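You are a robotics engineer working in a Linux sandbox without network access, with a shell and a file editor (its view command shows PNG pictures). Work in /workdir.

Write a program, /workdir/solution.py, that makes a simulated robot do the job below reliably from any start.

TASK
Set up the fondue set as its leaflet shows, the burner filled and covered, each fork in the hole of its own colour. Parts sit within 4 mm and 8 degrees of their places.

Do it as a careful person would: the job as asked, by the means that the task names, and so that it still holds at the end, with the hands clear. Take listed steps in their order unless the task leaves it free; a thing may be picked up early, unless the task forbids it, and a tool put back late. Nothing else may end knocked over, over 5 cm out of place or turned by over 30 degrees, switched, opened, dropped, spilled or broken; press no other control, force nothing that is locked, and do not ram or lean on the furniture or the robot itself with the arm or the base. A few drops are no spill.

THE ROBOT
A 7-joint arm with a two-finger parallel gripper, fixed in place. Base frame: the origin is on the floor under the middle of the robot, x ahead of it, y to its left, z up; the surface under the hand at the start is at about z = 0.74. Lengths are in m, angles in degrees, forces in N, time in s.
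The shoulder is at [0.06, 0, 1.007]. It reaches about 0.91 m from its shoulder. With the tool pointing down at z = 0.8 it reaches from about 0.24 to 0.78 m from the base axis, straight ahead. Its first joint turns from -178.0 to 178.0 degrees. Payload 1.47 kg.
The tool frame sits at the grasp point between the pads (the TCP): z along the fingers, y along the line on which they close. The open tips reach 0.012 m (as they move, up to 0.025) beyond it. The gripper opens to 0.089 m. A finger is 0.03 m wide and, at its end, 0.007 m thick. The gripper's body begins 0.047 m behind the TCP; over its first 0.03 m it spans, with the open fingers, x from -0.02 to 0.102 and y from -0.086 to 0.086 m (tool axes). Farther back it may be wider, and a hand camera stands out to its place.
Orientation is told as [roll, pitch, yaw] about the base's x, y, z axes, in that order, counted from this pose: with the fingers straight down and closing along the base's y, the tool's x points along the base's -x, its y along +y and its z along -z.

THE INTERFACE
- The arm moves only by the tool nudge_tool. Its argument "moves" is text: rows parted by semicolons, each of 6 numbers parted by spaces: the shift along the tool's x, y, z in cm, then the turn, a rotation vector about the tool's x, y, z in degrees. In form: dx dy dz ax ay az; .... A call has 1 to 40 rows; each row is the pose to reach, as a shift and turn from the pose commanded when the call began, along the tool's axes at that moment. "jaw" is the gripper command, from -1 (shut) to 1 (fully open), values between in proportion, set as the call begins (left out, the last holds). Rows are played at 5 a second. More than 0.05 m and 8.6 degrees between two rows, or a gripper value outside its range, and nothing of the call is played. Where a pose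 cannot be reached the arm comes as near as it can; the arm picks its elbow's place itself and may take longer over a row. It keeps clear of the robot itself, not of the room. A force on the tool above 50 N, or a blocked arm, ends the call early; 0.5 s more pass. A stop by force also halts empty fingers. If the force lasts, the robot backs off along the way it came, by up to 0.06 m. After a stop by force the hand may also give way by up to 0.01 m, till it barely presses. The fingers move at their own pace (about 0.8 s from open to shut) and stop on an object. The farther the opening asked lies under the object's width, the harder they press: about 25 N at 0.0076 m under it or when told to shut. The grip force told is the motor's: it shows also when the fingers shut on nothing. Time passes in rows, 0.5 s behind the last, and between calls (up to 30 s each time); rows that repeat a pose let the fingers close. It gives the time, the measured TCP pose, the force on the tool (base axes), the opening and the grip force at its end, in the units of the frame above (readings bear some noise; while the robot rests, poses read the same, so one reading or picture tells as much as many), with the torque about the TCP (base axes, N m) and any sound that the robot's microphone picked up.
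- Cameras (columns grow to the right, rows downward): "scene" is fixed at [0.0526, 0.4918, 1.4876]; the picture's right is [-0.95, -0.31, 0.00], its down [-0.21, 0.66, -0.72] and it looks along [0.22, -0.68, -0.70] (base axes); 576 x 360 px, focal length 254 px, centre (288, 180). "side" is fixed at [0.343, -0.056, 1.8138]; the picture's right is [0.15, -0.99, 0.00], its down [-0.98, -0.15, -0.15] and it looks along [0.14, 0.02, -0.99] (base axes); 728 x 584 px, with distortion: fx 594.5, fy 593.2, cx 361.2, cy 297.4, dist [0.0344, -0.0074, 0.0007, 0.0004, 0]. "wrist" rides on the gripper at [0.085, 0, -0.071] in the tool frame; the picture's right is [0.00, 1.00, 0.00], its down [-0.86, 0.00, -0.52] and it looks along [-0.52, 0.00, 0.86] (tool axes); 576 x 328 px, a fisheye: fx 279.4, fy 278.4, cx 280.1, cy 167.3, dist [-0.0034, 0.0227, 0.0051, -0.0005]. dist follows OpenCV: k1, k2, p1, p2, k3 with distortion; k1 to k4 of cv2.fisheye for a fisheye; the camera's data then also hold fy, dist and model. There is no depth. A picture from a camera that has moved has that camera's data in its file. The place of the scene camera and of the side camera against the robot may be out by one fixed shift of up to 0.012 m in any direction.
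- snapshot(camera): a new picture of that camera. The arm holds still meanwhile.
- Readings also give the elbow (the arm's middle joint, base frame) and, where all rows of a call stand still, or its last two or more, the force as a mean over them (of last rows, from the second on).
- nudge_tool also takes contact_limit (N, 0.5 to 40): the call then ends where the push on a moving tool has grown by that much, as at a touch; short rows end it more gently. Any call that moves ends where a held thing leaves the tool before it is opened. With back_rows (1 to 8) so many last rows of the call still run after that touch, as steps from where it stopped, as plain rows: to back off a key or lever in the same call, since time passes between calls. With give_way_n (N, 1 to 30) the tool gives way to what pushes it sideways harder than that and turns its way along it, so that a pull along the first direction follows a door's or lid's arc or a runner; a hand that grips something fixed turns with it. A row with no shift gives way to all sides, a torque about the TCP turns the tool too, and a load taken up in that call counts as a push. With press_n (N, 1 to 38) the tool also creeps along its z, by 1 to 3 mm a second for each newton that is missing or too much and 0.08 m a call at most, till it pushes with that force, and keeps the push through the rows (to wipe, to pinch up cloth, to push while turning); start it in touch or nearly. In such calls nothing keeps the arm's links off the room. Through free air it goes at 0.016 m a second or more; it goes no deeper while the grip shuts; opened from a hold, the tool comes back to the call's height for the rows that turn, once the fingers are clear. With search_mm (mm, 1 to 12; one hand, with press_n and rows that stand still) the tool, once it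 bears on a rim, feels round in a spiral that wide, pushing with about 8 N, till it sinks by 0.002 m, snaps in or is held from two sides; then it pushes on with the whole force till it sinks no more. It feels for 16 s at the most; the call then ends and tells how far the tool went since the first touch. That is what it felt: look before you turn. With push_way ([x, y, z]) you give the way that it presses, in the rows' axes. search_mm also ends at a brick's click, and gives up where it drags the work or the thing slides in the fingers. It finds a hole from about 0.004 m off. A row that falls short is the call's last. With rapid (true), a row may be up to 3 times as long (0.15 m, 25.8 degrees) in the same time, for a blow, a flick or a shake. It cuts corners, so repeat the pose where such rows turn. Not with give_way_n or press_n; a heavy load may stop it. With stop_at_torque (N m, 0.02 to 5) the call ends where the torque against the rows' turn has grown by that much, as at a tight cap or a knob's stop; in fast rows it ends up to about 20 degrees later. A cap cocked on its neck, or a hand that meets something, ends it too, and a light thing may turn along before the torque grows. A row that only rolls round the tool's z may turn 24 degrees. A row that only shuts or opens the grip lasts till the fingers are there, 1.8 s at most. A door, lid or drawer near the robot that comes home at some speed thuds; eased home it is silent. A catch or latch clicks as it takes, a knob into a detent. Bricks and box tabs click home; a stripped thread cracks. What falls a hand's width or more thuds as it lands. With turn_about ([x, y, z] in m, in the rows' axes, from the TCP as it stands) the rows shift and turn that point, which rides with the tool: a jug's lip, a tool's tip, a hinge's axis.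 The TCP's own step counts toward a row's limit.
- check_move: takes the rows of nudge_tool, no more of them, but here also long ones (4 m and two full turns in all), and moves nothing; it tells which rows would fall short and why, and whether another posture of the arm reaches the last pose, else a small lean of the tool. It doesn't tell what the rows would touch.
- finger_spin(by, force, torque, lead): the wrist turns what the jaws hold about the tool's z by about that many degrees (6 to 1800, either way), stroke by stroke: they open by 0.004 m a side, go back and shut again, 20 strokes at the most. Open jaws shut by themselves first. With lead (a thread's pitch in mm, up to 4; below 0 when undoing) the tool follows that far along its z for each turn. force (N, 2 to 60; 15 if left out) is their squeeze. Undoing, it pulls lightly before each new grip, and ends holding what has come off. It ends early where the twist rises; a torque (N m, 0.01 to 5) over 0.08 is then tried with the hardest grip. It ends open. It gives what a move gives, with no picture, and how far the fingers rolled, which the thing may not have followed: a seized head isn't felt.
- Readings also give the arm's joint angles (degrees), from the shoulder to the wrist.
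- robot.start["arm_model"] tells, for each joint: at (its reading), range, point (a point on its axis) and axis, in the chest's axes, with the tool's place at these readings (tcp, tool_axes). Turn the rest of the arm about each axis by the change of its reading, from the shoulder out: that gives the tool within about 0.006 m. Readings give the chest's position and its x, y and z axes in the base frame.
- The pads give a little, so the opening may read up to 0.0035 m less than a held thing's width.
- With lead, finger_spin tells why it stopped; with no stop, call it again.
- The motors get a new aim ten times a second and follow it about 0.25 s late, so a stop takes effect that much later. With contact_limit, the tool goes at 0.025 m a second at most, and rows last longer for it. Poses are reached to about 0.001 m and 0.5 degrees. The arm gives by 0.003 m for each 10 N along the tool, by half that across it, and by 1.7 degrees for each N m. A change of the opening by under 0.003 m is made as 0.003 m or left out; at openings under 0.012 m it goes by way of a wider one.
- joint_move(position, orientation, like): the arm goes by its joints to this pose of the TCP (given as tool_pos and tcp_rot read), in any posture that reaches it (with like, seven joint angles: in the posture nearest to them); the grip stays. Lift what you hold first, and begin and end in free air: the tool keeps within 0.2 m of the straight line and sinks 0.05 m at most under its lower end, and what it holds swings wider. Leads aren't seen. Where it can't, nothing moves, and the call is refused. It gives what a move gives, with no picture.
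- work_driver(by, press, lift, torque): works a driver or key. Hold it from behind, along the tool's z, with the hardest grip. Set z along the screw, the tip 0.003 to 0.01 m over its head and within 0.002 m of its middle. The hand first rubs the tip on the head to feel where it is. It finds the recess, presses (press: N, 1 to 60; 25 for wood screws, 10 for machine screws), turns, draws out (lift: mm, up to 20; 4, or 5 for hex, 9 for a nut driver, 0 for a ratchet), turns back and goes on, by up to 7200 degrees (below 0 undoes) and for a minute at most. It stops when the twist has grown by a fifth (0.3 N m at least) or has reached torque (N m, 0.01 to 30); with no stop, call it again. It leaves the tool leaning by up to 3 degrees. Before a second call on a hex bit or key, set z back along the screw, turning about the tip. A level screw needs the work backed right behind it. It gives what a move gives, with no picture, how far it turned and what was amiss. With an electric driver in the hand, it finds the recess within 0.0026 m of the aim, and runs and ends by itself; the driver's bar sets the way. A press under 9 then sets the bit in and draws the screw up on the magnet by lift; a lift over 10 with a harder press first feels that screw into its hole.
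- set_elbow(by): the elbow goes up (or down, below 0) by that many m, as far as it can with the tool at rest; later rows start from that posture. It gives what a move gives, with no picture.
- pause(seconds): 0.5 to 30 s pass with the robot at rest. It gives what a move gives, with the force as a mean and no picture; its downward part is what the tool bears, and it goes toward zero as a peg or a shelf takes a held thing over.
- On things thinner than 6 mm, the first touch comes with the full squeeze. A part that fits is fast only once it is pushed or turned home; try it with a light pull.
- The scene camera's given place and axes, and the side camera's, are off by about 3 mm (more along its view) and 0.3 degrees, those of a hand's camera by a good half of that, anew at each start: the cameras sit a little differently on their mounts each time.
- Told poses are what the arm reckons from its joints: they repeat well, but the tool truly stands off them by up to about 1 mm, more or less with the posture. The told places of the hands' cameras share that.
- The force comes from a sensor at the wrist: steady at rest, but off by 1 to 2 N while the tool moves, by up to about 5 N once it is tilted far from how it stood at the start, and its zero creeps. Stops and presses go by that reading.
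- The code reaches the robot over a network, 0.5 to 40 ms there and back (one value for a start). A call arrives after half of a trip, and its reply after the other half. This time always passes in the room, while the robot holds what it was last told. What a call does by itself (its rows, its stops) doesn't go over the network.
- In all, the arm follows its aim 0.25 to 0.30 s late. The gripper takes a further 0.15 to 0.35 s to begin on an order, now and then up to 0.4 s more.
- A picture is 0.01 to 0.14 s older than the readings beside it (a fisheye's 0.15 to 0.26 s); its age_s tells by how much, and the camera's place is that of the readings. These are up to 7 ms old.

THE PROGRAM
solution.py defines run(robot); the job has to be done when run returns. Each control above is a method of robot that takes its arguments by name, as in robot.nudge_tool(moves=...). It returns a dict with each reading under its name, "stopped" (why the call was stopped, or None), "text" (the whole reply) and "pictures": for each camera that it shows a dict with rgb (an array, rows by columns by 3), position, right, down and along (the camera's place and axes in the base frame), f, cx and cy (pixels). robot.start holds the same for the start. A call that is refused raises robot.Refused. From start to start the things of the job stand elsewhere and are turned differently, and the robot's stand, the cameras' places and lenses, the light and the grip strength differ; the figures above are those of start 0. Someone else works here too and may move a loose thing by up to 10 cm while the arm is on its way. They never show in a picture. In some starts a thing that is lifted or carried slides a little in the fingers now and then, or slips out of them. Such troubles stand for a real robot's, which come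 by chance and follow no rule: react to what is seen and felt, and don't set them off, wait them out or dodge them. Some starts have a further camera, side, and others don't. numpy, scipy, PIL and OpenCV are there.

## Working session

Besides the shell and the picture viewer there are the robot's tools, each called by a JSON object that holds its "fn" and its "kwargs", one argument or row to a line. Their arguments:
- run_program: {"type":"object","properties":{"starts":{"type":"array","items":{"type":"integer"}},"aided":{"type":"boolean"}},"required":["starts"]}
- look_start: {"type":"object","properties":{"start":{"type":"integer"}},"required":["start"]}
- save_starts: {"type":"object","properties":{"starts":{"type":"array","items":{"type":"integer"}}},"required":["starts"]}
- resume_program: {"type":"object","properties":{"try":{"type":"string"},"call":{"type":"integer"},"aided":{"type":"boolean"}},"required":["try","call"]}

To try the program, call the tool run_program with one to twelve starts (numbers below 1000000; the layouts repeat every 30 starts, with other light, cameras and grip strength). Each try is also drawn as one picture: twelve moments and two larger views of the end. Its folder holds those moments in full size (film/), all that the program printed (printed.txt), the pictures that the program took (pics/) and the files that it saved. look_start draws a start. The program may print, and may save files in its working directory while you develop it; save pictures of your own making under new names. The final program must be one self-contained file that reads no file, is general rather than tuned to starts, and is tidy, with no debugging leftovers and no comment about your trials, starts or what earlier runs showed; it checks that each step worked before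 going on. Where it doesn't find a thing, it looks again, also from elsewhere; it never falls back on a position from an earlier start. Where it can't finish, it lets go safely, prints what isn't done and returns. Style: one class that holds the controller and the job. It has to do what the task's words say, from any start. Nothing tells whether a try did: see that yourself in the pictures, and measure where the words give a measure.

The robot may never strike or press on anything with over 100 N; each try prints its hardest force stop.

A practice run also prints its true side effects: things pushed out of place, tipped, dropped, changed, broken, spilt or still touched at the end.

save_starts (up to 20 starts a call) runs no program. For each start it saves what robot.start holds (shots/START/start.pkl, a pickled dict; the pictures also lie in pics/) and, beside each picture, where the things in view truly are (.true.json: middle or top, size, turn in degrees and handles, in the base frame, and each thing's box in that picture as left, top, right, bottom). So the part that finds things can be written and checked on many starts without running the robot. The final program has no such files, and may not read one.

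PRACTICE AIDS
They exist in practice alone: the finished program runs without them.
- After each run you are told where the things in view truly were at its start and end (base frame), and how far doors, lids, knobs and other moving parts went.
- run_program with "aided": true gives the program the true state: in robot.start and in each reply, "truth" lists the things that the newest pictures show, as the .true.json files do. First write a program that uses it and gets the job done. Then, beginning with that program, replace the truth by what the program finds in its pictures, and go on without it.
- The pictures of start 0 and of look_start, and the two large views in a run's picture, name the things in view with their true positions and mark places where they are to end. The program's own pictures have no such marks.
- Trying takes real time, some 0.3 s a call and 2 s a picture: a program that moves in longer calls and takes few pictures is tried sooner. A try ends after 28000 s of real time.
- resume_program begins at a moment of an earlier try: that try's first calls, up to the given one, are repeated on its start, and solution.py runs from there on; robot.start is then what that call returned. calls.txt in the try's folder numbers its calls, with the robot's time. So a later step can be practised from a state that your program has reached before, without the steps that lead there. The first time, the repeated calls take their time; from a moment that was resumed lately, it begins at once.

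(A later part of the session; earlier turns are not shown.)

```bash
cd /workdir; cat src/c_vision.py
```

```text
# ---------------------------------------------------------------- the hand

def finger_tip(width):
    """How far the finger tips stand beyond the TCP: the fingers swing on parallel links."""
    return np.sqrt(0.055 ** 2 - (width / 2 - 0.009) ** 2) - 0.0303


def finger_boxes(width):
    """Fingers and knuckles as boxes (low corner, high corner) in the tool frame."""
    side = np.array([[(-15, 0, -38), (15, 7, 0)], [(-9, 0, -38), (9, 14, -21)],
                     [(-16, 3, -69), (16, 21, -38)], [(-11, 3, -85), (11, 36, -50)]]) / 1000
    side = side + [0, width / 2, finger_tip(width)]
    return np.sort(np.vstack([side, side * [1, -1, 1]]), axis=1)


# ---------------------------------------------------------------- pictures

# How far a thing may be from where it is thought to be: shifts in m, then turns in radians.
LEVEL = (0.004, 0.004, 0, 0, 0, 0.1)
FREE = (0.004, 0.004, 0.004, 0.2, 0.2, 0.1)
STEADY = (0.0006, 0.0006, 0, 0, 0, 0.006)
GRIPPED = (0.0007, 0.0005, 0.0007, 0.02, 0.01, 0.01)
SLID = (0.005, 0.0005, 0.005, 0.02, 0.15, 0.02)


def make_view(picture, tool, width, mount):
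    """A wrist picture, made ready for fitting. Mount corrects the camera's told pose."""
    axes = Rotation.from_matrix(np.transpose([picture[k] for k in ("right", "down", "along")])).as_matrix()
    told = frame(picture["position"], axes)
    view = Record(told=told, camera=told @ mount, tool=tool, width=width, dist=[float(k) for k in picture["dist"]],
                  focal=np.float32([picture["f"], picture["fy"]]), centre=np.float32([picture["cx"], picture["cy"]]))
    smooth = cv2.GaussianBlur(np.float32(picture["rgb"]), (0, 0), 0.6)
    view.gx, view.gy = (cv2.Sobel(smooth, cv2.CV_32F, dx, 1 - dx) / 8 for dx in (1, 0))
    xx, yy, xy = ((a * b).sum(-1) for a, b in ((view.gx, view.gx), (view.gy, view.gy), (view.gx, view.gy)))
    faint = 2 * np.percentile(xx + yy, 40) + (0.3 + 0.02 * cv2.GaussianBlur(smooth.mean(-1), (0, 0), 2)) ** 2
    view.edges = np.float32(np.dstack([xx - yy, 2 * xy]) / (xx + yy + faint)[..., None])
    view.frame = np.pad(np.ones(np.subtract(xx.shape, 6), np.float32), 3)
    free = view.frame.copy()
    for box in finger_boxes(width) + [[-0.001], [0.001]]:
        pixels = project(view, carry(tool, grid(*np.linspace(*box, 4).T)))
        cv2.fillConvexPoly(free, cv2.convexHull(np.int32(pixels)), 0)
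    view.soft_edges = np.dstack([cv2.GaussianBlur(view.edges, (0, 0), 1.2), free])
    view.tints = np.dstack([tint_map(smooth), free])
    return view


def tint_map(rgb):
    """Each pixel's tint (see TINTS), balanced on the wood of the board."""
    log = np.log(rgb + 6)
    tints = np.dstack([log[..., 0] - log[..., 1], log[..., 2] - log[..., 1], log.max(-1)])
    wood = (abs(tints[..., 0] - 0.27) < 0.16) & (abs(tints[..., 1] + 0.45) < 0.2) & (tints[..., 2] > 4.5)
    level = np.median(tints[wood], 0) if wood.mean() > 0.03 else [0.24, -0.38, 5.15]
    return np.float32(tints - level + [0.21, -0.34, 0])


def project(view, points):
    """Fisheye pixels of base-frame points."""
    q = inside(view.camera.astype(points.dtype), points)
    r = np.sqrt(q[..., 0] ** 2 + q[..., 1] ** 2) + 1e-9
    a = np.minimum(np.arctan2(r, q[..., 2]), 1.6)
    s, (k1, k2, k3, k4) = a * a, view.dist
    scale = a * (1 + s * (k1 + s * (k2 + s * (k3 + s * k4)))) / r
    return q[..., :2] * scale[..., None] * view.focal + view.centre


def sample(image, pixels, method=cv2.INTER_LINEAR):
    """Values of an image at any array of pixels; zero outside it."""
    flat = pixels.reshape(-1, 2).astype(np.float32)
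    padded = np.pad(flat, ((0, 512 - len(flat) % 512), (0, 0))).reshape(-1, 512, 2)
    values = cv2.remap(image, padded, None, method)
    return values.reshape(-1, *image.shape[2:])[:len(flat)].reshape(pixels.shape[:-1] + image.shape[2:])


def behind_boxes(boxes, points, eye):
    """Which points are hidden from the eye by one of these boxes."""
    way = (eye - points + 1e-9)[:, None]
    a, b = (boxes[:, 0] - points[:, None]) / way, (boxes[:, 1] - points[:, None]) / way
    return (np.maximum(np.minimum(a, b).max(-1), 0) < np.minimum(np.maximum(a, b).min(-1), 1)).any(1)


def behind_shape(shape, pose, points, eye):
    """Which points are hidden from the eye by a thing."""
    points, eye = inside(pose, points), inside(pose, eye)
    x, y, inner, outer, low, high = (shape.tubes + [0, 0, 2e-4, -2e-4, 2e-4, -2e-4]).T
    way = eye - points + 1e-9
    a, b = (low - points[:, 2:]) / way[:, 2:], (high - points[:, 2:]) / way[:, 2:]
    first, last = np.maximum(np.minimum(a, b), 0), np.minimum(np.maximum(a, b), 1)
    px, py, wx, wy = points[:, :1] - x, points[:, 1:2] - y, way[:, :1], way[:, 1:2]
    nearest = np.minimum(np.maximum(-(px * wx + py * wy) / (wx * wx + wy * wy), first), last)
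    r0, r1, least = (np.hypot(px + t * wx, py + t * wy) for t in (first, last, nearest))
    hidden = (first < last) & (least < outer) & (np.maximum(r0, r1) > inner)
    return hidden.any(1) | behind_boxes(shape.boxes + [[3e-4], [-3e-4]], points, eye)


def in_sight(view, points, others):
    """Which points lie in the picture, hidden by neither the fingers nor other things."""
    eye = view.camera[:3, 3]
    seen = sample(view.frame, project(view, points)) > 0.99
    fingers = finger_boxes(view.width) + [[-0.0008], [0.0008]]
    seen &= ~behind_boxes(fingers, inside(view.tool, points), inside(view.tool, eye))
    for other in others:
        seen &= ~behind_shape(other.shape, other.pose, points, eye)
    return seen


def outline(view, shape, pose, others):
    """A thing's visible edge points (place and direction, in its own frame), and their share of its outline."""
    eye = inside(pose, view.camera[:3, 3])
    edges = [shape.edges]
    for x, y, radius, low, high in shape.walls:
        far, z = np.hypot(eye[0] - x, eye[1] - y), np.arange(low + 0.001, high - 0.0005, 0.002)
        if far > 0.15 * abs(eye[2] - high) + radius:
            for side in (-1, 1):
                angle = np.degrees(np.arctan2(eye[1] - y, eye[0] - x) + side * np.arccos(radius / far))
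                edges.append(np.hstack([polar(radius, angle, z) + [x, y, 0], np.tile(UP, (len(z), 1))]))
    edges = np.vstack(edges)
    edges = edges[~behind_shape(shape, np.eye(4), edges[:, :3], eye)]
    seen = in_sight(view, carry(pose, edges[:, :3]), others)
    return edges[seen], seen.sum() / max(len(seen), 1)


def edge_pixels(view, poses, edges):
    """Pixels of edge points and the edges' unit normals in the picture."""
    pixels = project(view, carry(poses, edges[:, :3]))
    along = project(view, carry(poses, edges[:, :3] + edges[:, 3:] * 0.001)) - pixels
    return pixels, along[..., ::-1] * np.float32([1, -1]) / (length(along)[..., None] + 1e-9)


def edge_support(values, normals):
    """Up to 1 where the picture has an edge that runs as predicted, down to -1 where one crosses."""
    x, y = normals[..., 0], normals[..., 1]
    return values[..., 0] * (x * x - y * y) + 2 * values[..., 1] * x * y


def edge_offsets(view, pixels, normals, reach):
    """How far along each normal the nearest clear edge lies (pixels), and how clear it is."""
    steps = np.arange(-reach, reach + 0.1, 0.5)
    spots = pixels[:, None] + normals[:, None] * steps[:, None]
    slope = length(sample(view.gx, spots, cv2.INTER_CUBIC) * normals[:, None, :1]
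                   + sample(view.gy, spots, cv2.INTER_CUBIC) * normals[:, None, 1:])
    before, middle, after = slope[:, :-2], slope[:, 1:-1], slope[:, 2:]
    peaks = np.sqrt(middle) * ((middle >= before) & (middle > after)) * np.exp(-(steps[1:-1] / reach) ** 2)
    best = np.arange(len(pixels)), peaks.argmax(1)
    bend = np.minimum(before[best] - 2 * middle[best] + after[best], -1e-6)
    offsets = steps[1:-1][best[1]] + 0.25 * np.clip((before[best] - after[best]) / bend, -1, 1)
    clear = edge_support(sample(view.edges, pixels + normals * offsets[:, None]), normals)
    return offsets, np.clip(clear, 0, 1) * (peaks[best] > 0)


def paint_match(view, shape, poses, seen=None):
    """How well the colours agree (0 to 1) on and beside a thing, and the share of its spots in sight."""
    values = sample(view.tints, project(view, carry(poses, shape.spots.astype(poses.dtype))))
    excess = np.maximum(shape.tints[..., 0] - values[..., :3], values[..., :3] - shape.tints[..., 1])
    match = np.exp(-np.maximum(excess, 0) ** 2 @ np.float32([0.05, 0.06, 0.2]) ** -2)
    seen = values[..., 3] if seen is None else seen
    on, beside = ((((match * seen) @ spots) + 0.25) / (seen @ spots + 0.5) for spots in (shape.own, 1 - shape.own))
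    return on, 1 - 0.6 * beside, seen @ shape.own / shape.own.sum()


def nearness(view, points):
    """How much a view counts for things at these places."""
    return np.minimum(0.3 / length(points - view.camera[:3, 3]), 1.5) ** 3


def rate(shape, poses, views, others, outlines=None):
    """A quick score for each of many poses: from the paint alone, or also from each view's outline."""
    poses = np.float32(poses)
    tops, total, weight = middle(shape, poses, 1.7), np.zeros(len(poses)), np.zeros(len(poses))
    for i, view in enumerate(views):
        live = np.flatnonzero((weight < 1) | (total > 0.2 * weight))
        if shape.radius < 0.1 and len(poses) > 2000:
            live = live[sample(view.frame, project(view, tops[live])) > 0.5]
            for rack in (other for other in others if other.shape is RACK):
                live = live[~behind_shape(RACK, rack.pose, tops[live], view.camera[:3, 3])]
        for some in np.array_split(live, len(live) // 4000 + 1):
            score, contrast, share = paint_match(view, shape, poses[some])
            if outlines:
                pixels, normals = edge_pixels(view, poses[some], np.float32(outlines[i]))
                values = sample(view.soft_edges, pixels)
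                support = (edge_support(values, normals) * values[..., 2]).sum(1) / (values[..., 2].sum(1) + 3)
                score = score * contrast * (0.4 + support)
            share = share ** 2 * nearness(view, tops[some])
            total[some] += score * share
            weight[some] += share
    return total / (weight + 0.15)


def quality(shape, pose, views, others):
    """How well the views bear out a pose (0 to 1), and how many good views that rests on."""
    total = weight = 0
    for view in views:
        edges, share = outline(view, shape, pose, others)
        if share > 0.15:
            offsets, clear = edge_offsets(view, *edge_pixels(view, pose, edges), 2.5)
            paint = paint_match(view, shape, pose, in_sight(view, carry(pose, shape.spots), others))[0]
            share *= nearness(view, middle(shape, pose))
            total += share * paint * np.mean(clear * np.exp(-(offsets / 1.5) ** 2))
            weight += share
    return total / (weight + 0.05), weight


def adjust(shape, views, others, model, spread, reaches=(5, 4, 3, 2.5, 2, 2)):
    """The values, expected within their spread, for which model(values, view) puts a thing's outline on the edges."""
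    x = np.zeros(len(spread))
    probes = np.vstack([x, 1e-3 * np.eye(len(x))])
    for reach in reaches:
        stiffness, pull = np.eye(len(x)), -x
        for view in views:
            poses = model((x + probes) * spread, view)
            edges, share = outline(view, shape, poses[0], others)
            if share > 0.1:
                pixels, normals = edge_pixels(view, poses[0], edges)
                offsets, clear = edge_offsets(view, pixels, normals, reach)
                slopes = ((project(view, carry(poses[1:], edges[:, :3])) - pixels) * normals).sum(-1) * 1e3
                weighted = slopes * clear ** 2 / (1 + (offsets / (0.3 * reach)) ** 2) * 100 / (len(edges) + 100)
                stiffness, pull = stiffness + weighted @ slopes.T, pull + weighted @ offsets
        x = x + np.linalg.solve(stiffness, pull)
    return x * spread


def moved(shape, pose, steps, axes):
    """A thing's pose after steps (shift, turn about its middle) along some axes; round things keep their spin."""
    shift, swing, axis = steps[..., :3] @ axes.T, steps[..., 3:] @ axes.T, pose[..., :3, 2]
    if not shape.period:
        swing = swing - axis * (swing * axis).sum(-1, keepdims=True)
    return stepped(pose, np.concatenate([shift, swing], -1), middle(shape, pose))


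def fit(shape, pose, views, others, spread, axes=np.eye(3)):
    """A thing's pose refined on the views' edges, free to step by about the spread."""
    step = adjust(shape, views, others, lambda steps, _: moved(shape, pose, steps, axes), np.array(spread))
    return moved(shape, pose, step, axes)


def wander(shape, pose, views, others, spread, axes=np.eye(3)):
    """The best rated pose near a first guess, by a narrowing random search."""
    random, poses = np.random.default_rng(0), pose[None]
    outlines = [edges[::len(edges) // 60 + 1] for edges in (outline(v, shape, pose, others)[0] for v in views)]
    spread = np.minimum(spread, np.repeat([1, 0.007 / shape.radius], 3))
    for size in (1.5, 1.1, 0.8, 0.55, 0.35, 0.2):
        steps = random.normal(size=(1000, 6)) * size * spread
        poses = np.vstack([poses, moved(shape, poses[np.arange(1000) % len(poses)], steps, axes)])
        poses = poses[np.argsort(-rate(shape, poses, views, others, outlines))[:25]]
    return poses[0]


def settle(shape, pose, views, others, likely, possible, axes=np.eye(3)):
    """The best fit near a guess, and its quality: within the likely spread, unless the wider one fits clearly better."""
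    near = fit(shape, pose, views, others, likely, axes)
    far = fit(shape, wander(shape, pose, views, others, possible, axes), views, others, possible, axes)
    near_mark, far_mark = (quality(shape, candidate, views, others)[0] for candidate in (near, far))
    apart = max(length(middle(shape, near, end) - middle(shape, far, end)) for end in (0, 2))
    apart = max(apart, length(near[:3, 2] - far[:3, 2]) * shape.radius)
    return (far, far_mark) if far_mark > near_mark * (1.08 if apart > 0.002 else 1.3) else (near, near_mark)


def search(shape, poses, views, others, count):
    """The likeliest places of a thing among many guesses, as (pose, quality), best first."""
    for other in others:
        poses = poses[distance(other, middle(shape, poses, 0.8), filled=True) > 0.004]
    scores = rate(shape, poses, views, others)
    poses = poses[scores >= 0.65 * scores.max(initial=0)]
    scores, found = rate(shape, poses, views, others, [shape.rims] * len(views)), []
    while len(found) < count and scores.max(initial=0) > 0.1:
        guess = poses[scores.argmax()]
        scores[length(middle(shape, poses) - middle(shape, guess)) < min(shape.radius, 0.025)] = 0
        best = sorted(views, key=lambda v: -outline(v, shape, guess, others)[1] * nearness(v, guess[:3, 3]))[:5]
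        found.append(settle(shape, wander(shape, guess, best, others, LEVEL), best, others, LEVEL, FREE))
    return sorted(found, key=lambda item: -item[1])
```

```bash
cd /workdir; cat src/d_plan.py
```

```text
# ---------------------------------------------------------------- reach and clearance

BODY = np.array([[(-22, -55, -100), (22, 55, -50)], [(-40, -40, -200), (40, 40, -75)],
                 [(30, -20, -125), (70, 20, -85)], [(66, -22, -110), (106, 22, -50)]]) / 1000
AMPLE = 0.03


def hand_points(width):
    """Points on the faces of the hand, in the tool frame; the parts behind the fingers get a wider berth."""
    points = []
    for i, box in enumerate([*finger_boxes(width), *BODY]):
        berth, spacing = (0.006, 0.022) if i >= 8 else (0.002, 0.013) if i % 4 > 1 else (0, 0.0065)
        low, high = box[0] - berth, box[1] + berth
        lattice = grid(*(np.linspace(a, b, int(np.ceil((b - a) / spacing - 0.2)) + 1) for a, b in zip(low, high)))
        points.append(lattice[(np.isclose(lattice, low) | np.isclose(lattice, high)).any(1)])
    return np.vstack(points)


def clearance(poses, points, things, ample=AMPLE):
    """For each pose, the least distance from the points that ride on it to the things, up to ample."""
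    flat, gaps = np.float32(poses).reshape(-1, 4, 4), []
    bounds = [carry(thing.pose, thing.shape.skin) for thing in things]
    for some in np.array_split(flat, len(flat) // 400 + 1):
        world = carry(some, np.float32(points))
        low, high = world.min(1, initial=9), world.max(1, initial=-9)
        gap = np.full(world.shape[:2], ample, np.float32)
        for thing, corners in zip(things, bounds):
            a, b = corners.min(0) - ample, corners.max(0) + ample
            rows = np.flatnonzero(((high > a) & (low < b)).all(1))
            i, j = np.nonzero(((world[rows] > a) & (world[rows] < b)).all(-1))
            gap[rows[i], j] = np.minimum(gap[rows[i], j], distance(thing, world[rows[i], j]))
        gaps.append(gap.min(1))
    return np.concatenate(gaps).reshape(poses.shape[:-2])


def bearing(poses):
    """The direction from the shoulder to these poses, in degrees."""
    return np.degrees(np.arctan2(poses[..., 1, 3], poses[..., 0, 3] - 0.06))


def arm_pose(arm, joints):
    """For rows of joint angles (radians): the tool's pose, and a point on each joint's axis and its direction."""
    link, pivots, axes = frame(np.zeros((len(joints), 3))), [], []
    for pivot, axis, angle in zip(arm.pivots, arm.axes, (joints - arm.rest).T):
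        pivots.append(link[:, :3, :3] @ pivot + link[:, :3, 3])
        axes.append(link[:, :3, :3] @ axis)
        link = link @ frame(pivot, turn(np.outer(angle, axis))) @ frame(-pivot)
    return link @ arm.tool, np.stack(pivots, 1), np.stack(axes, 1)


def posture(arm, poses, things=(), roll=150):
    """Joint angles (degrees) for tool poses with the elbow up, and whether each is in easy reach and clear of things."""
    goals = poses.reshape(-1, 4, 4)
    joints = np.tile([0, 0.5, 0, 1.7, 0, 1.2, 0], (len(goals), 1))
    joints[:, 0] = np.radians(bearing(goals))
    joints[:, 6] = np.radians(wrap(bearing(goals) - heading(goals[:, :3, :3] @ DOWN) + 180))
    live = np.arange(len(goals))
    for _ in range(20):
        tools, pivots, axes = arm_pose(arm, joints[live])
        miss = np.hstack([goals[live, :3, 3] - tools[:, :3, 3],
                          0.3 * turn_vector(goals[live, :3, :3] @ tools[:, :3, :3].transpose(0, 2, 1))])
        slopes = np.concatenate([np.cross(axes, tools[:, None, :3, 3] - pivots), 0.3 * axes], -1)
        slopes[:, 2] = 0
        step = (slopes @ np.linalg.solve(slopes.transpose(0, 2, 1) @ slopes + 1e-4 * np.eye(6), miss[..., None]))[..., 0]
        joints[live] += step * np.minimum(1, 0.4 / (abs(step).max(1, keepdims=True) + 1e-9))
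        live = live[length(miss) > 0.001]
        if not len(live):
            break
    _, pivots, axes = arm_pose(arm, joints)
    joints = wrap(np.degrees(joints))
    fine = length(pivots[:, 4] - pivots[:, 0]) < 0.641
    fine &= (abs(joints[:, 4]) < 100) & (joints[:, 5] > 12) & (joints[:, 5] < 160) & (abs(joints[:, 6]) < roll)
    fine[live] = False
    links = np.stack([pivots[:, 4] - back * axes[:, 4] for back in (0, 0.06, 0.12, 0.18, 0.24)]
                     + [pivots[:, 6], pivots[:, 6] - 0.09 * axes[:, 6]], 1)
    for thing in things:
        fine &= distance(thing, links).min(1) > 0.07
    return joints.reshape(poses.shape[:-2] + (7,)), fine.reshape(poses.shape[:-2])


def between(start, goal, twist=0.0, ease=1.0, step=0.025):
    """Poses from start to goal, in steps that one row may take, turning about the vertical by about twist degrees."""
    change = goal[:3, :3] @ start[:3, :3].T
    twist += wrap(heading(change) - twist)
    swing, shift = turn_vector(spin(-twist) @ change), goal[:3, 3] - start[:3, 3]
    turning = (abs(twist) + np.degrees(length(swing))) * max(ease, 1 / ease)
    t = np.linspace(0, 1, int(max(length(shift) / step, turning / 7.5)) + 2)
    s = t ** ease if ease >= 1 else 1 - (1 - t) ** (1 / ease)
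    return frame(start[:3, 3] + np.outer(t, shift), spin(s * twist) @ turn(np.outer(s, swing)) @ start[:3, :3])


def hidden(point, tools, things):
    """Whether things stand between a point and the camera, for each of these tool poses."""
    eyes = tools[:, :3, :3] @ [0.085, 0, -0.071] + tools[:, :3, 3]
    return sum(behind_shape(thing.shape, thing.pose, eyes, point) for thing in things) > np.zeros(len(tools))


# ---------------------------------------------------------------- the leaflet's steps

def make_part(name, shape, on, seat, depth, slack, width, top, tips, rim=0, openings=(20, 10), period=15):
    """A part to be set up, with sizes in mm.

    It goes on the part named on: its foot at the seat's x and y from that part and the seat's z above the
    board. It sinks in by depth and may be let go slack short of that; period is the turn that leaves it as
    good. It is gripped at its width, on its axis or at the radius rim, from its top down to one of tips,
    with the fingers open by one of openings more.
    """
    rows = grid(np.arange(0, 360, 15), [0, 10, -10, 20, -20, 30, -30, 42, -42, 55, -55], tips, sorted({rim, -rim}))
    azimuth, pitch, tip, radius = rows.T
    overlap = np.minimum(top - tip, 24)
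    rotation = spin(azimuth - 90) @ DOWN @ spin(pitch, [0, 1, 0])
    pad = polar(radius, azimuth, tip + overlap / 2) / 1000
    ahead = overlap / 2000 * np.cos(np.radians(pitch)) - finger_tip(width / 1000)
    return Record(name=name, shape=shape, on=on, seat=np.array(seat) / 1000, depth=depth / 1000, slack=slack / 1000,
                  width=width / 1000, openings=(width + np.array(openings)) / 1000, period=period,
                  grips=frame(pad + rotation[:, :, 2] * ahead[:, None], rotation),
                  grip_costs=0.07 * abs(pitch) + 0.003 * pitch ** 2 + 8 * abs(tip - tips[0]) / (top - tips[0]),
                  pose=None, since=0, sure=False, placed=False)


def make_parts():
    """The parts in the order of the leaflet; of the forks, those that stand farthest from the rack go first."""
    parts = [make_part("burner cup", CUP, "plate", (0, 0, 9), 4.5, 2.2, 49.5, 24, (7, 10, 14)),
             make_part("fuel gel", GEL, "burner cup", (0, 0, 13), 21, 7, 41, 30, (17.5, 20)),
             make_part("collar", COLLAR, "burner cup", (0, 0, 22), 22, 4, 57, 25, (4, 8, 13)),
             make_part("snuffer", SNUFFER, "collar", (0, 0, 43), 4.5, 2.2, 15.5, 24, (10.5, 13, 16))]
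    parts += [make_part(f"leg {i + 1}", LEG, "plate", socket + [0, 0, 10], 11, 4, 16.8, 89, (62, 50))
              for i, socket in enumerate(SOCKETS[[0, 2, 1]])]
    parts += [make_part("pot ring", RING, "plate", (0, 0, 99), 12, 4.5, 16, 11.6, (1.8, 3.5), rim=54, period=120),
              make_part("pot", POT, "pot ring", (0, 0, 104), 8, 3.5, 4.4, 67, (40, 48), rim=55.4, period=180),
              make_part("fork ring", FORK_RING, "pot", (0, 0, 164), 8, 3.5, 37, 27, (11.5, 14, 17), openings=(6.5,),
                        period=360)]
    for i in (3, 4, 2, 5, 1, 0):
        parts.append(make_part(COLOURS[i] + " fork", fork_shape(COLOURS[i]), "fork ring", HOLES[i] + [0, 0, 117],
                               68, 8, 14.3, 131, (104, 92), openings=(14, 9), period=180))
    return parts
```

```bash
cd /workdir; cat src/e_job.py
```

```text
# ---------------------------------------------------------------- the job

TABLE_Z = 0.74
FOUND = 0.4

# Where to look for an overview: x and y from the plate, distance, the hand's yaw and its outward tilt.
SURVEY = [(0, 0, 0.30, 180, 20), (0, 0, 0.28, 90, 0), (0.11, 0.29, 0.34, 130, 20), (0.09, 0.27, 0.34, 220, 20),
          (0, 0, 0.28, 270, 0), (0.13, -0.11, 0.34, 250, 15), (0, 0, 0.28, 180, -10),
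          (-0.03, -0.23, 0.30, 180, 10), (0.13, -0.26, 0.34, 100, 15)]


class FondueJob:
    """The controller and the job. A step that goes wrong raises RuntimeError, and its part is tried again."""

    def __init__(self, robot):
        start, model = robot.start, robot.start["arm_model"]
        chest = frame(start["chest position"], np.transpose(start["chest axes"]))
        axes = np.array(model["axis"]) @ chest[:3, :3].T
        self.robot = robot
        self.arm = Record(rest=np.radians(model["at"]), pivots=carry(chest, np.array(model["point"])),
                          axes=axes / length(axes)[:, None],
                          tool=chest @ frame(model["tcp"], np.transpose(model["tool_axes"])))
        self.parts = {part.name: part for part in make_parts()}
        self.plate = Record(shape=PLATE, pose=None)
        self.floors, self.furniture, self.views = [], [], []
        self.mount = np.eye(4)
        self.held = self.in_hand = None
        self.read(start)

    # ------------------------------------------------------------ moving

    def read(self, reply):
        rotation = Rotation.from_euler("xyz", reply["tcp_rot"], degrees=True).as_matrix() @ DOWN
        self.tool, self.width, self.joints = frame(reply["tool_pos"], rotation), reply["width"], reply["joint angles"]
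        if self.held:
            self.held.pose = self.tool @ self.in_hand
        return reply

    def play(self, poses, **options):
        """Moves the tool through poses in one call; tells why that stopped early, if it did."""
        steps = np.linalg.inv(self.tool) @ np.array(poses)
        rows = np.hstack([100 * steps[:, :3, 3], np.degrees(turn_vector(steps[:, :3, :3]))])
        moves = "; ".join(" ".join(f"{value:.4f}" for value in row) for row in rows)
        stopped = self.read(self.robot.nudge_tool(moves=moves, **options))["stopped"]
        if self.held and (self.width < 0.6 * self.held.width or "left" in (stopped or "")):
            self.held = None
            raise RuntimeError("it slipped out of the fingers")
        return stopped

    def follow(self, poses):
        """Moves through free air along poses, the first of which is where the tool is."""
        for some in np.array_split(poses[1:], (len(poses) + 19) // 21):
            stopped = self.play(some)
            if stopped:
                raise RuntimeError(f"a move was {stopped}")

    def move(self, goal, step=0.025):
        self.follow(between(self.tool, goal, step=step))

    def steady(self, goal):
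        """Takes out what a move left over, and comes to rest."""
        self.move(goal, step=0.01)
        self.play([self.tool] * 2)

    def feel(self, goal):
        """Moves slowly straight to a goal, but only up to a touch; tells how far from it the tool stopped."""
        far = length(goal[:3, 3] - self.tool[:3, 3])
        self.play(between(self.tool, goal, step=max(0.001, far / 38))[1:], contact_limit=4)
        return length(goal[:3, 3] - self.tool[:3, 3])

    def set_jaw(self, width):
        for _ in range(3):
            self.play([self.tool] * 3, jaw=float(np.clip(width / 0.0445 - 1, -1, 1)))
            if not width or abs(self.width - width) < 0.003:
                break

    def lift_elbow(self, drift):
        """Brings the elbow back over the line of the arm, which is the posture that moves are planned for."""
        if abs(self.joints[2]) > drift:
            self.read(self.robot.set_elbow(by=0.1))

    def things(self, *but):
        """All that is known to stand on the table."""
        things = [self.plate, *self.furniture, *self.parts.values()]
        return [thing for thing in things if thing.pose is not None and not any(thing is b for b in but)]

    def route(self, goal):
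        """The lowest clear way to a goal: the poses of its straight stretch, to and from which the tool goes vertically."""
        things, points = self.things(self.held), hand_points(self.width)
        if self.held:
            points = np.vstack([points, carry(self.in_hand, self.held.shape.skin)])
        twist = bearing(goal) - bearing(self.tool) - posture(self.arm, goal)[0][6] + self.joints[6]
        levels = np.arange(0, 0.3, 0.015)
        ends = grid(range(len(levels)), range(len(levels)))
        ends = ends[np.argsort(ends.sum(1) + 0.1 * abs(ends[:, 0] - ends[:, 1]), kind="stable")]
        for margin in (0.016, 0.008):
            for ease in (1, 2, 0.5):
                line = between(self.tool, goal, twist, ease)
                poses = raised(line, levels[:, None])
                free = clearance(poses, points, things + self.floors, margin + 0.001) > margin
                free &= posture(self.arm, poses, things, roll=174)[1]
                free[0, 0] |= margin < 0.01 and free[0, 1]
                rise = np.linspace(*ends.T, len(line)).T
                good = (free[np.int32(rise + 0.2), range(len(line))] & free[np.int32(rise + 0.8), range(len(line))]).all(1)
                if good.any():
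                    return raised(line, rise[good.argmax()] * levels[1])
        raise RuntimeError("there is no clear way")

    def travel(self, goal):
        stretch = self.route(goal)
        if stretch[0, 2, 3] > self.tool[2, 3] + 0.001:
            self.move(stretch[0], step=0.015)
        self.follow(stretch)
        if stretch[-1, 2, 3] > goal[2, 3] + 0.001:
            self.move(goal, step=0.02)

    # ------------------------------------------------------------ seeing

    def look(self):
        self.play([self.tool] * 2)
        picture = self.robot.snapshot(camera="wrist")["pictures"]["wrist"]
        view = make_view(picture, self.tool, self.width, self.mount)
        if not self.held:
            self.views.append(view)
        return view

    def viewpoint(self, point, far, yaw, tilt):
        """A tool pose that shows a point clear of the fingers, as near as can be to the yaw and outward tilt asked."""
        yaws, tilts, fars = grid(yaw + np.arange(-180, 180, 20), tilt + np.array([0, 10, 20, 30]), [far, far + 0.06]).T
        rotations = spin(tilts, polar(1, bearing(frame(point)) - 90)) @ spin(yaws) @ DOWN
        sights = [0.085, 0, -0.071] + np.outer(fars, [-0.36, 0, 0.933])
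        tools = frame(point - (rotations @ sights[..., None])[..., 0], rotations)
        costs = abs(yaws - yaw) + 1.5 * (tilts - tilt) + 800 * (fars - far)
        costs += 150 * hidden(point + 0.015 * UP, tools, [t for t in self.things() if distance(t, point, True) > 0.01])
        fine = posture(self.arm, tools, self.things())[1] & (clearance(tools, hand_points(self.width), self.things()) > 0.02)
        if not fine.any():
            raise RuntimeError("there is no place to look from")
        return tools[fine][costs[fine].argmin()]

    def look_at(self, point, far, yaw, tilt=0):
        self.travel(self.viewpoint(point, far, yaw, tilt))
        self.lift_elbow(12)
        return self.look()

    def find_plate(self):
        """Finds the base plate, which stands fast on the board, from high above."""
        for y in (0.05, -0.25, 0.35):
            goal = self.viewpoint(np.array([0.6, y, TABLE_Z]), 0.46, 180, 20)
            turned = Rotation.from_matrix(goal[:3, :3] @ DOWN).as_euler("xyz", degrees=True)
            self.read(self.robot.joint_move(position=goal[:3, 3].tolist(), orientation=turned.tolist(),
                                            like=posture(self.arm, goal)[0].tolist()))
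            spots = grid(np.arange(0.35, 0.85, 0.008), np.arange(y - 0.4, y + 0.4, 0.008), [TABLE_Z + 0.012])
            guesses = frame(spots[:, None], spin(np.arange(-60, 60, 15))).reshape(-1, 4, 4)
            for pose, mark in search(PLATE, guesses, [self.look()], [], 1):
                if mark > FOUND:
                    self.plate.pose = frame([*pose[:2, 3], TABLE_Z + 0.012], spin(wrap(heading(pose), 120)))
                    return
        raise RuntimeError("the base plate was not found")

    def calibrate(self):
        """Finds how the camera really sits on the hand, from the plate as seen from several sides."""
        plate, origin = self.plate.pose, np.zeros(3)

        def as_seen(x, view):
            camera = view.told @ stepped(np.eye(4), x[:, 6:], origin)
            return view.camera @ np.linalg.inv(camera) @ stepped(plate, x[:, :6], plate[:3, 3])

        views = [view for view in self.views if length(view.camera[:3, 3] - plate[:3, 3]) < 0.42]
        spread = np.array([0.004, 0.004, 0.0005, 0, 0, 0.02] + [0.002] * 3 + [0.004] * 3)
        x = adjust(PLATE, views, [], as_seen, spread, (8, 8, 6, 6, 5, 4, 4, 3, 3, 2.5, 2, 2))
        self.mount, self.plate.pose = stepped(np.eye(4), x[6:], origin), stepped(plate, x[:6], plate[:3, 3])
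        for view in self.views:
            view.camera = view.told @ self.mount

    def on_board(self, x, y, z=0.0):
        return carry(self.plate.pose, np.array([[x, y, z]]))[0]

    def survey(self):
        """Looks the whole board over and finds all that stands on it."""
        self.find_plate()
        for x, y, far, yaw, tilt in SURVEY:
            self.look_at(self.on_board(x, y, 0.008), far, yaw, tilt)
        self.calibrate()
        self.floors = [Record(shape=BOARD, pose=self.plate.pose), Record(shape=TABLE, pose=raised(self.plate.pose, -0.012))]
        spots = grid(np.arange(0.17, 0.36, 0.006), np.arange(-0.3, 0.3, 0.006), [-0.007])
        guesses = self.plate.pose @ frame(spots[:, None], spin(np.arange(-10, 11, 2)) @ spin(30, [0, 1, 0]))
        self.furniture = [Record(shape=LEAFLET, pose=pose)
                          for pose, mark in search(LEAFLET, guesses.reshape(-1, 4, 4), self.views, [], 2)[:1]]
        for shape, word in ((RACK, " fork"), (HOLDER, "leg ")):
            group = [part for part in self.parts.values() if word in part.name]
            for part in group:
                self.locate(part)
            centre = np.mean([part.pose[:3, 3] for part in group], 0)
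            self.furniture.append(Record(shape=shape, pose=frame(centre, self.plate.pose[:3, :3])))
        for name in ("pot", "fork ring", "pot ring", "fuel gel", "collar", "snuffer", "burner cup"):
            self.find(self.parts[name])

    def guesses(self, part, span):
        """Poses in which a part could rest: around its last place or, without a span, anywhere near the board."""
        shape, step = part.shape, np.clip(part.shape.radius / 9, 0.003, 0.007)
        slender = shape.height > 0.09
        if slender and part.pose is None:
            rests, step = frame([[0, 0, 0.0035]]), 0.003
        elif slender:
            rests = frame([0, 0, 0.008], spin(np.arange(0, 360, 12)) @ spin(90, [0, 1, 0])) @ frame(-UP * shape.height / 2)
        else:
            rests = frame(rotation=spin(np.arange(0, shape.period or 1, 15)))
        centre, spans = (middle(shape, part.pose), (span, span)) if span else (self.on_board(0.03, 0), (0.32, 0.5))
        spots = grid(*(np.arange(c - s, c + s, step) for c, s in zip(centre, spans)), [self.plate.pose[2, 3]])
        spots[:, 2] += 0.009 * (distance(self.plate, spots) <= 0.001) - 0.012 * (distance(self.floors[0], spots) > 0.018)
        return (frame(spots[:, None]) @ rests).reshape(-1, 4, 4)

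    def find(self, part, span=None):
        """Searches for a part in the pictures taken since it last moved."""
        views, others = self.views[part.since:][-10:], self.things(part)
        found = search(part.shape, self.guesses(part, span), views, others, 4 if part.shape.radius < 0.04 else 2)
        if span:
            found.append(settle(part.shape, part.pose, views, others, STEADY, FREE))
        pose, mark = max(found, key=lambda item: item[1], default=(None, 0))
        part.sure = mark > FOUND
        if part.sure:
            part.pose = pose
        return part.sure

    def locate(self, part):
        """Makes sure of a part's place, looking again from other sides until it is found."""
        if part.sure:
            return
        if part.pose is not None:
            for yaw, far in ((180, 0.28), (90, 0.28), (270, 0.34)):
                self.look_at(middle(part.shape, part.pose), far, yaw)
                if self.find(part, 0.14):
                    return
        elif self.find(part):
            return
        for x, y, yaw in [(0.13, -0.27, 90), (-0.08, -0.25, 150), (-0.08, -0.05, 230), (0.16, -0.04, 250),
                          (0.16, 0.25, 180), (-0.06, 0.25, 180), (0.05, -0.2, 60)]:
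            self.look_at(self.on_board(x, y, 0.01), 0.27, yaw)
            if self.find(part):
                return
        raise RuntimeError(f"the {part.name} was not found")

    def best_views(self, part, count):
        return sorted(self.views[part.since:], key=lambda v: -nearness(v, middle(part.shape, part.pose)))[:count]

    def look_around(self, aim):
        """Takes a picture, refines the part aimed at, and finds anew the loose parts that are not where they were."""
        view = self.look()
        for part in sorted(self.parts.values(), key=lambda part: part is not aim):
            if part.placed or not part.sure:
                continue
            others = self.things(part)
            mark, weight = quality(part.shape, part.pose, [view], others)
            if weight > 0.5 and (mark < 0.3 or part is aim):
                pose = fit(part.shape, part.pose, [view], others, LEVEL)
                if quality(part.shape, pose, [view], others)[0] < 0.25:
                    part.since = len(self.views) - 1
                    self.find(part, 0.12)
                elif part is aim and lean(pose) < 2:
                    part.pose = fit(part.shape, pose, self.best_views(part, 2), others, LEVEL)
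                elif part is aim:
                    part.pose = fit(part.shape, pose, self.best_views(part, 4), others, FREE)

    # ------------------------------------------------------------ planning a grip

    def seat(self, part):
        """The poses in which a part is set up, by where its support really is."""
        under = self.parts.get(part.on, self.plate)
        position = under.pose[:3, 3] + spin(heading(under.pose)) @ part.seat * [1, 1, 0]
        position[2] = self.plate.pose[2, 3] + part.seat[2]
        return frame(position, spin(heading(self.plate.pose) + np.arange(0, 360, part.period)))

    def judge(self, part, tools, opening, rise, own=()):
        """A cost for working at each of these tool poses with the fingers at an opening; infinite where it can't be done."""
        things, costs = self.things(part), np.full(len(tools), np.inf)
        joints, fine = posture(self.arm, tools, things)
        fine &= clearance(tools, hand_points(part.width), [*self.floors, self.plate], 0.002) > 0.001
        for height in (0, rise):
            fine[fine] &= posture(self.arm, raised(tools[fine], height))[1] if fine.any() and height else True
        if own:
            fine[fine] &= clearance(tools[fine], hand_points(opening), own, 0.002) > 0.0008
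        things = [thing for thing in things if thing is not self.plate]
        gaps = np.minimum(*(clearance(tools[fine], hand_points(w), things, 0.012) for w in (opening, part.width)))
        costs[fine] = np.where(gaps > 0.001, (0.012 - gaps) ** 2 * 1e5, np.inf)
        return costs + 0.04 * lean(tools[:, :3, :3] @ DOWN) + (joints[:, 6] / 130) ** 4 + 0.004 * abs(joints[:, 6]), joints

    def choose_grip(self, part):
        """The best grip (tool pose in the part's frame, opening) that serves both to take a part and to set it up."""
        if not part.shape.period and part.period < 180 or lean(part.pose) > 45:
            level = np.degrees(np.arctan2(part.pose[2, 1], part.pose[2, 0])) if lean(part.pose) > 2 else -heading(part.pose)
            part.pose = part.pose @ frame(rotation=spin(level))
        tools = part.pose @ part.grips
        usable = np.flatnonzero(lean(tools[:, :3, :3] @ DOWN) < 58)
        blind = hidden(middle(part.shape, part.pose, 1.8), raised(tools[usable], 0.04), self.things(part))
        rise = 0.085 if part.depth > 0.05 else 0.045
        options = []
        for extra, opening in enumerate(part.openings):
            costs, joints = self.judge(part, tools[usable], opening, rise, [part])
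            costs += part.grip_costs[usable] + 3 * extra + 4 * blind + 0.003 * abs(joints[:, 6] - self.joints[6])
            options += [(cost, i, opening, roll) for cost, i, roll in zip(costs, usable, joints[:, 6]) if cost < np.inf]
        options.sort()
        seats, best = raised(self.seat(part), part.slack), (np.inf, None, None)
        for first in range(0, len(options), 24):
            costs, indices, openings, rolls = np.transpose(options[first:first + 24])
            if costs[0] + 2 > best[0]:
                break
            ends = seats @ part.grips[np.int32(indices), None]
            extra, joints = self.judge(part, ends.reshape(-1, 4, 4), part.openings[-1], part.depth + 0.02)
            extra = extra.reshape(len(costs), -1) + 0.005 * abs(joints[:, 6].reshape(len(costs), -1) - rolls[:, None])
            totals = costs + extra.min(1)
            if totals.min() < best[0]:
                best = totals.min(), part.grips[int(indices[totals.argmin()])], openings[totals.argmin()]
        if best[1] is None:
            raise RuntimeError("there is no room to grip it")
        return best[1:]

    def choose_seat(self, part):
        """Of the poses in which the held part is set up, the handiest."""
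        seats = self.seat(part)
        costs, joints = self.judge(part, raised(seats, part.slack) @ np.linalg.inv(self.in_hand), part.openings[-1],
                                   part.depth + 0.02)
        if costs.min() == np.inf:
            raise RuntimeError("it sits too badly in the fingers")
        return (costs + 0.02 * abs(joints[:, 6] - self.joints[6])).argmin()

    # ------------------------------------------------------------ the steps

    def approach(self, part):
        """Brings the open hand just over a part, following it if it is moved; gives the grip and the way in."""
        for _ in range(5):
            self.locate(part)
            grip, opening = self.choose_grip(part)
            planned, tool = middle(part.shape, part.pose), part.pose @ grip
            way = UP - tool[:3, 1] * tool[2, 1]
            top = ((carry(part.pose, part.shape.skin) - tool[:3, 3]) @ way).max()
            way *= top + 0.037
            if abs(self.width - opening) > 0.002:
                self.set_jaw(opening)
            high = raised(frame(way) @ tool, np.array([0.06, 0.03]))
            for stop in [*high[posture(self.arm, high)[1]][:1], None]:
                if stop is None:
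                    self.steady(frame(way) @ part.pose @ grip)
                else:
                    self.travel(stop)
                    self.lift_elbow(10)
                self.look_around(part)
                room = clearance(part.pose @ grip, hand_points(opening), self.things(part, self.plate))
                if not part.sure or length(middle(part.shape, part.pose) - planned) > 0.006 or room < 0:
                    break
            else:
                return grip, way
        raise RuntimeError("it does not stay where it was seen")

    def pick(self, part):
        grip, way = self.approach(part)
        tool = part.pose @ grip
        self.move(frame(way) @ tool)
        if self.feel(tool) > 0.0025:
            raise RuntimeError("the fingers met something")
        opening = self.width
        self.set_jaw(0)
        if abs(self.width - part.width) > 0.003:
            self.set_jaw(opening)
            raise RuntimeError("the grip missed")
        part.origin, self.held, self.in_hand = part.pose, part, np.linalg.inv(grip)
        self.move(raised(self.tool, 0.016), step=0.006)

    def gauge(self, part):
        """Measures how the held part sits in the fingers and where its support stands."""
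        view, under = self.look(), self.parts.get(part.on, self.plate)
        pose, mark = settle(part.shape, part.pose, [view], [], GRIPPED, SLID, self.tool[:3, :3])
        if mark > 0.2:
            part.pose, self.in_hand = pose, np.linalg.inv(self.tool) @ pose
        if quality(under.shape, under.pose, [view], self.things(under))[1] > 0.8:
            under.pose = fit(under.shape, under.pose, [view], self.things(under), STEADY)

    def place(self, part):
        """Carries the held part over its seat and feels it in."""
        hover, choice = part.depth + 0.017, self.choose_seat(part)
        self.travel(raised(self.seat(part)[choice], hover) @ np.linalg.inv(self.in_hand))
        self.lift_elbow(25)
        for offset in [0, 0, *polar(0.0016, [0, 180, 90, 270]), *polar(0.003, [45, 225, 135, 315])]:
            if not np.any(offset):
                self.gauge(part)
                choice = self.choose_seat(part)
            goal = frame(offset + np.zeros(3)) @ self.seat(part)[choice] @ np.linalg.inv(self.in_hand)
            self.move(raised(goal, hover), step=0.01)
            self.move(raised(goal, part.depth + 0.006), step=0.004)
            if self.feel(raised(goal, -0.003)) < part.slack + 0.003:
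                return
            self.move(raised(goal, hover), step=0.01)
        raise RuntimeError("it does not go in")

    def let_go(self):
        """Opens the fingers and draws them up clear of the part."""
        part, self.held = self.held, None
        self.set_jaw(part.openings[-1])
        top = carry(part.pose, part.shape.skin)[:, 2].max()
        self.move(raised(self.tool, top + 0.04 - self.tool[2, 3]), step=0.008)
        part.since, part.sure = len(self.views), False

    def check(self, part):
        """Looks whether a part sits in its seat, from a second side if the first leaves doubt."""
        seats = self.seat(part)
        seat = seats[abs(wrap(heading(seats) - heading(part.pose))).argmin()]
        high = raised(self.tool, np.array([0.05, 0.025]))
        for stop in high[posture(self.arm, high)[1]][:1]:
            self.move(stop)
        views, others = [self.look()], self.things(part)
        for _ in range(2):
            pose, mark = settle(part.shape, seat, views, others, LEVEL, FREE)
            off = length(middle(part.shape, pose) - middle(part.shape, seat))
            if mark > 0.3 and off < 0.003 and lean(pose) < 5 and abs(wrap(heading(pose) - heading(seat))) < 5:
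                part.pose, part.placed = pose, True
                return
            if len(views) == 1:
                views.append(self.look_at(middle(part.shape, seat), 0.22, 180 + 70 * np.sign(self.joints[6])))
        raise RuntimeError("it does not sit in its place")

    def recover(self, part):
        """After a step went wrong: puts back what is held, and draws the hand up."""
        if self.held:
            try:
                home = part.origin @ np.linalg.inv(self.in_hand)
                self.travel(raised(home, part.depth + 0.017))
                self.feel(raised(home, -0.003))
                self.let_go()
            except RuntimeError as trouble:
                print(f"{part.name}: while putting it back, {trouble}")
        self.held = None
        self.play(between(self.tool, raised(self.tool, 0.05), step=0.01)[1:])
        self.set_jaw(max(self.width, part.openings[0]))
        part.since, part.sure = len(self.views), False

    def set_up(self, part):
        for _ in range(5):
            try:
                self.pick(part)
                self.place(part)
                self.let_go()
                self.check(part)
                return
            except RuntimeError as trouble:
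                print(f"{part.name}: {trouble}")
                self.recover(part)
        raise RuntimeError(f"the {part.name} could not be set up")

    def run(self):
        try:
            self.survey()
            for part in self.parts.values():
                self.set_up(part)
            print("The fondue set is set up.")
        except (RuntimeError, self.robot.Refused) as trouble:
            print(f"Stopped: {trouble}. Not done: {', '.join(p.name for p in self.parts.values() if not p.placed)}.")


def run(robot):
    FondueJob(robot).run()
```

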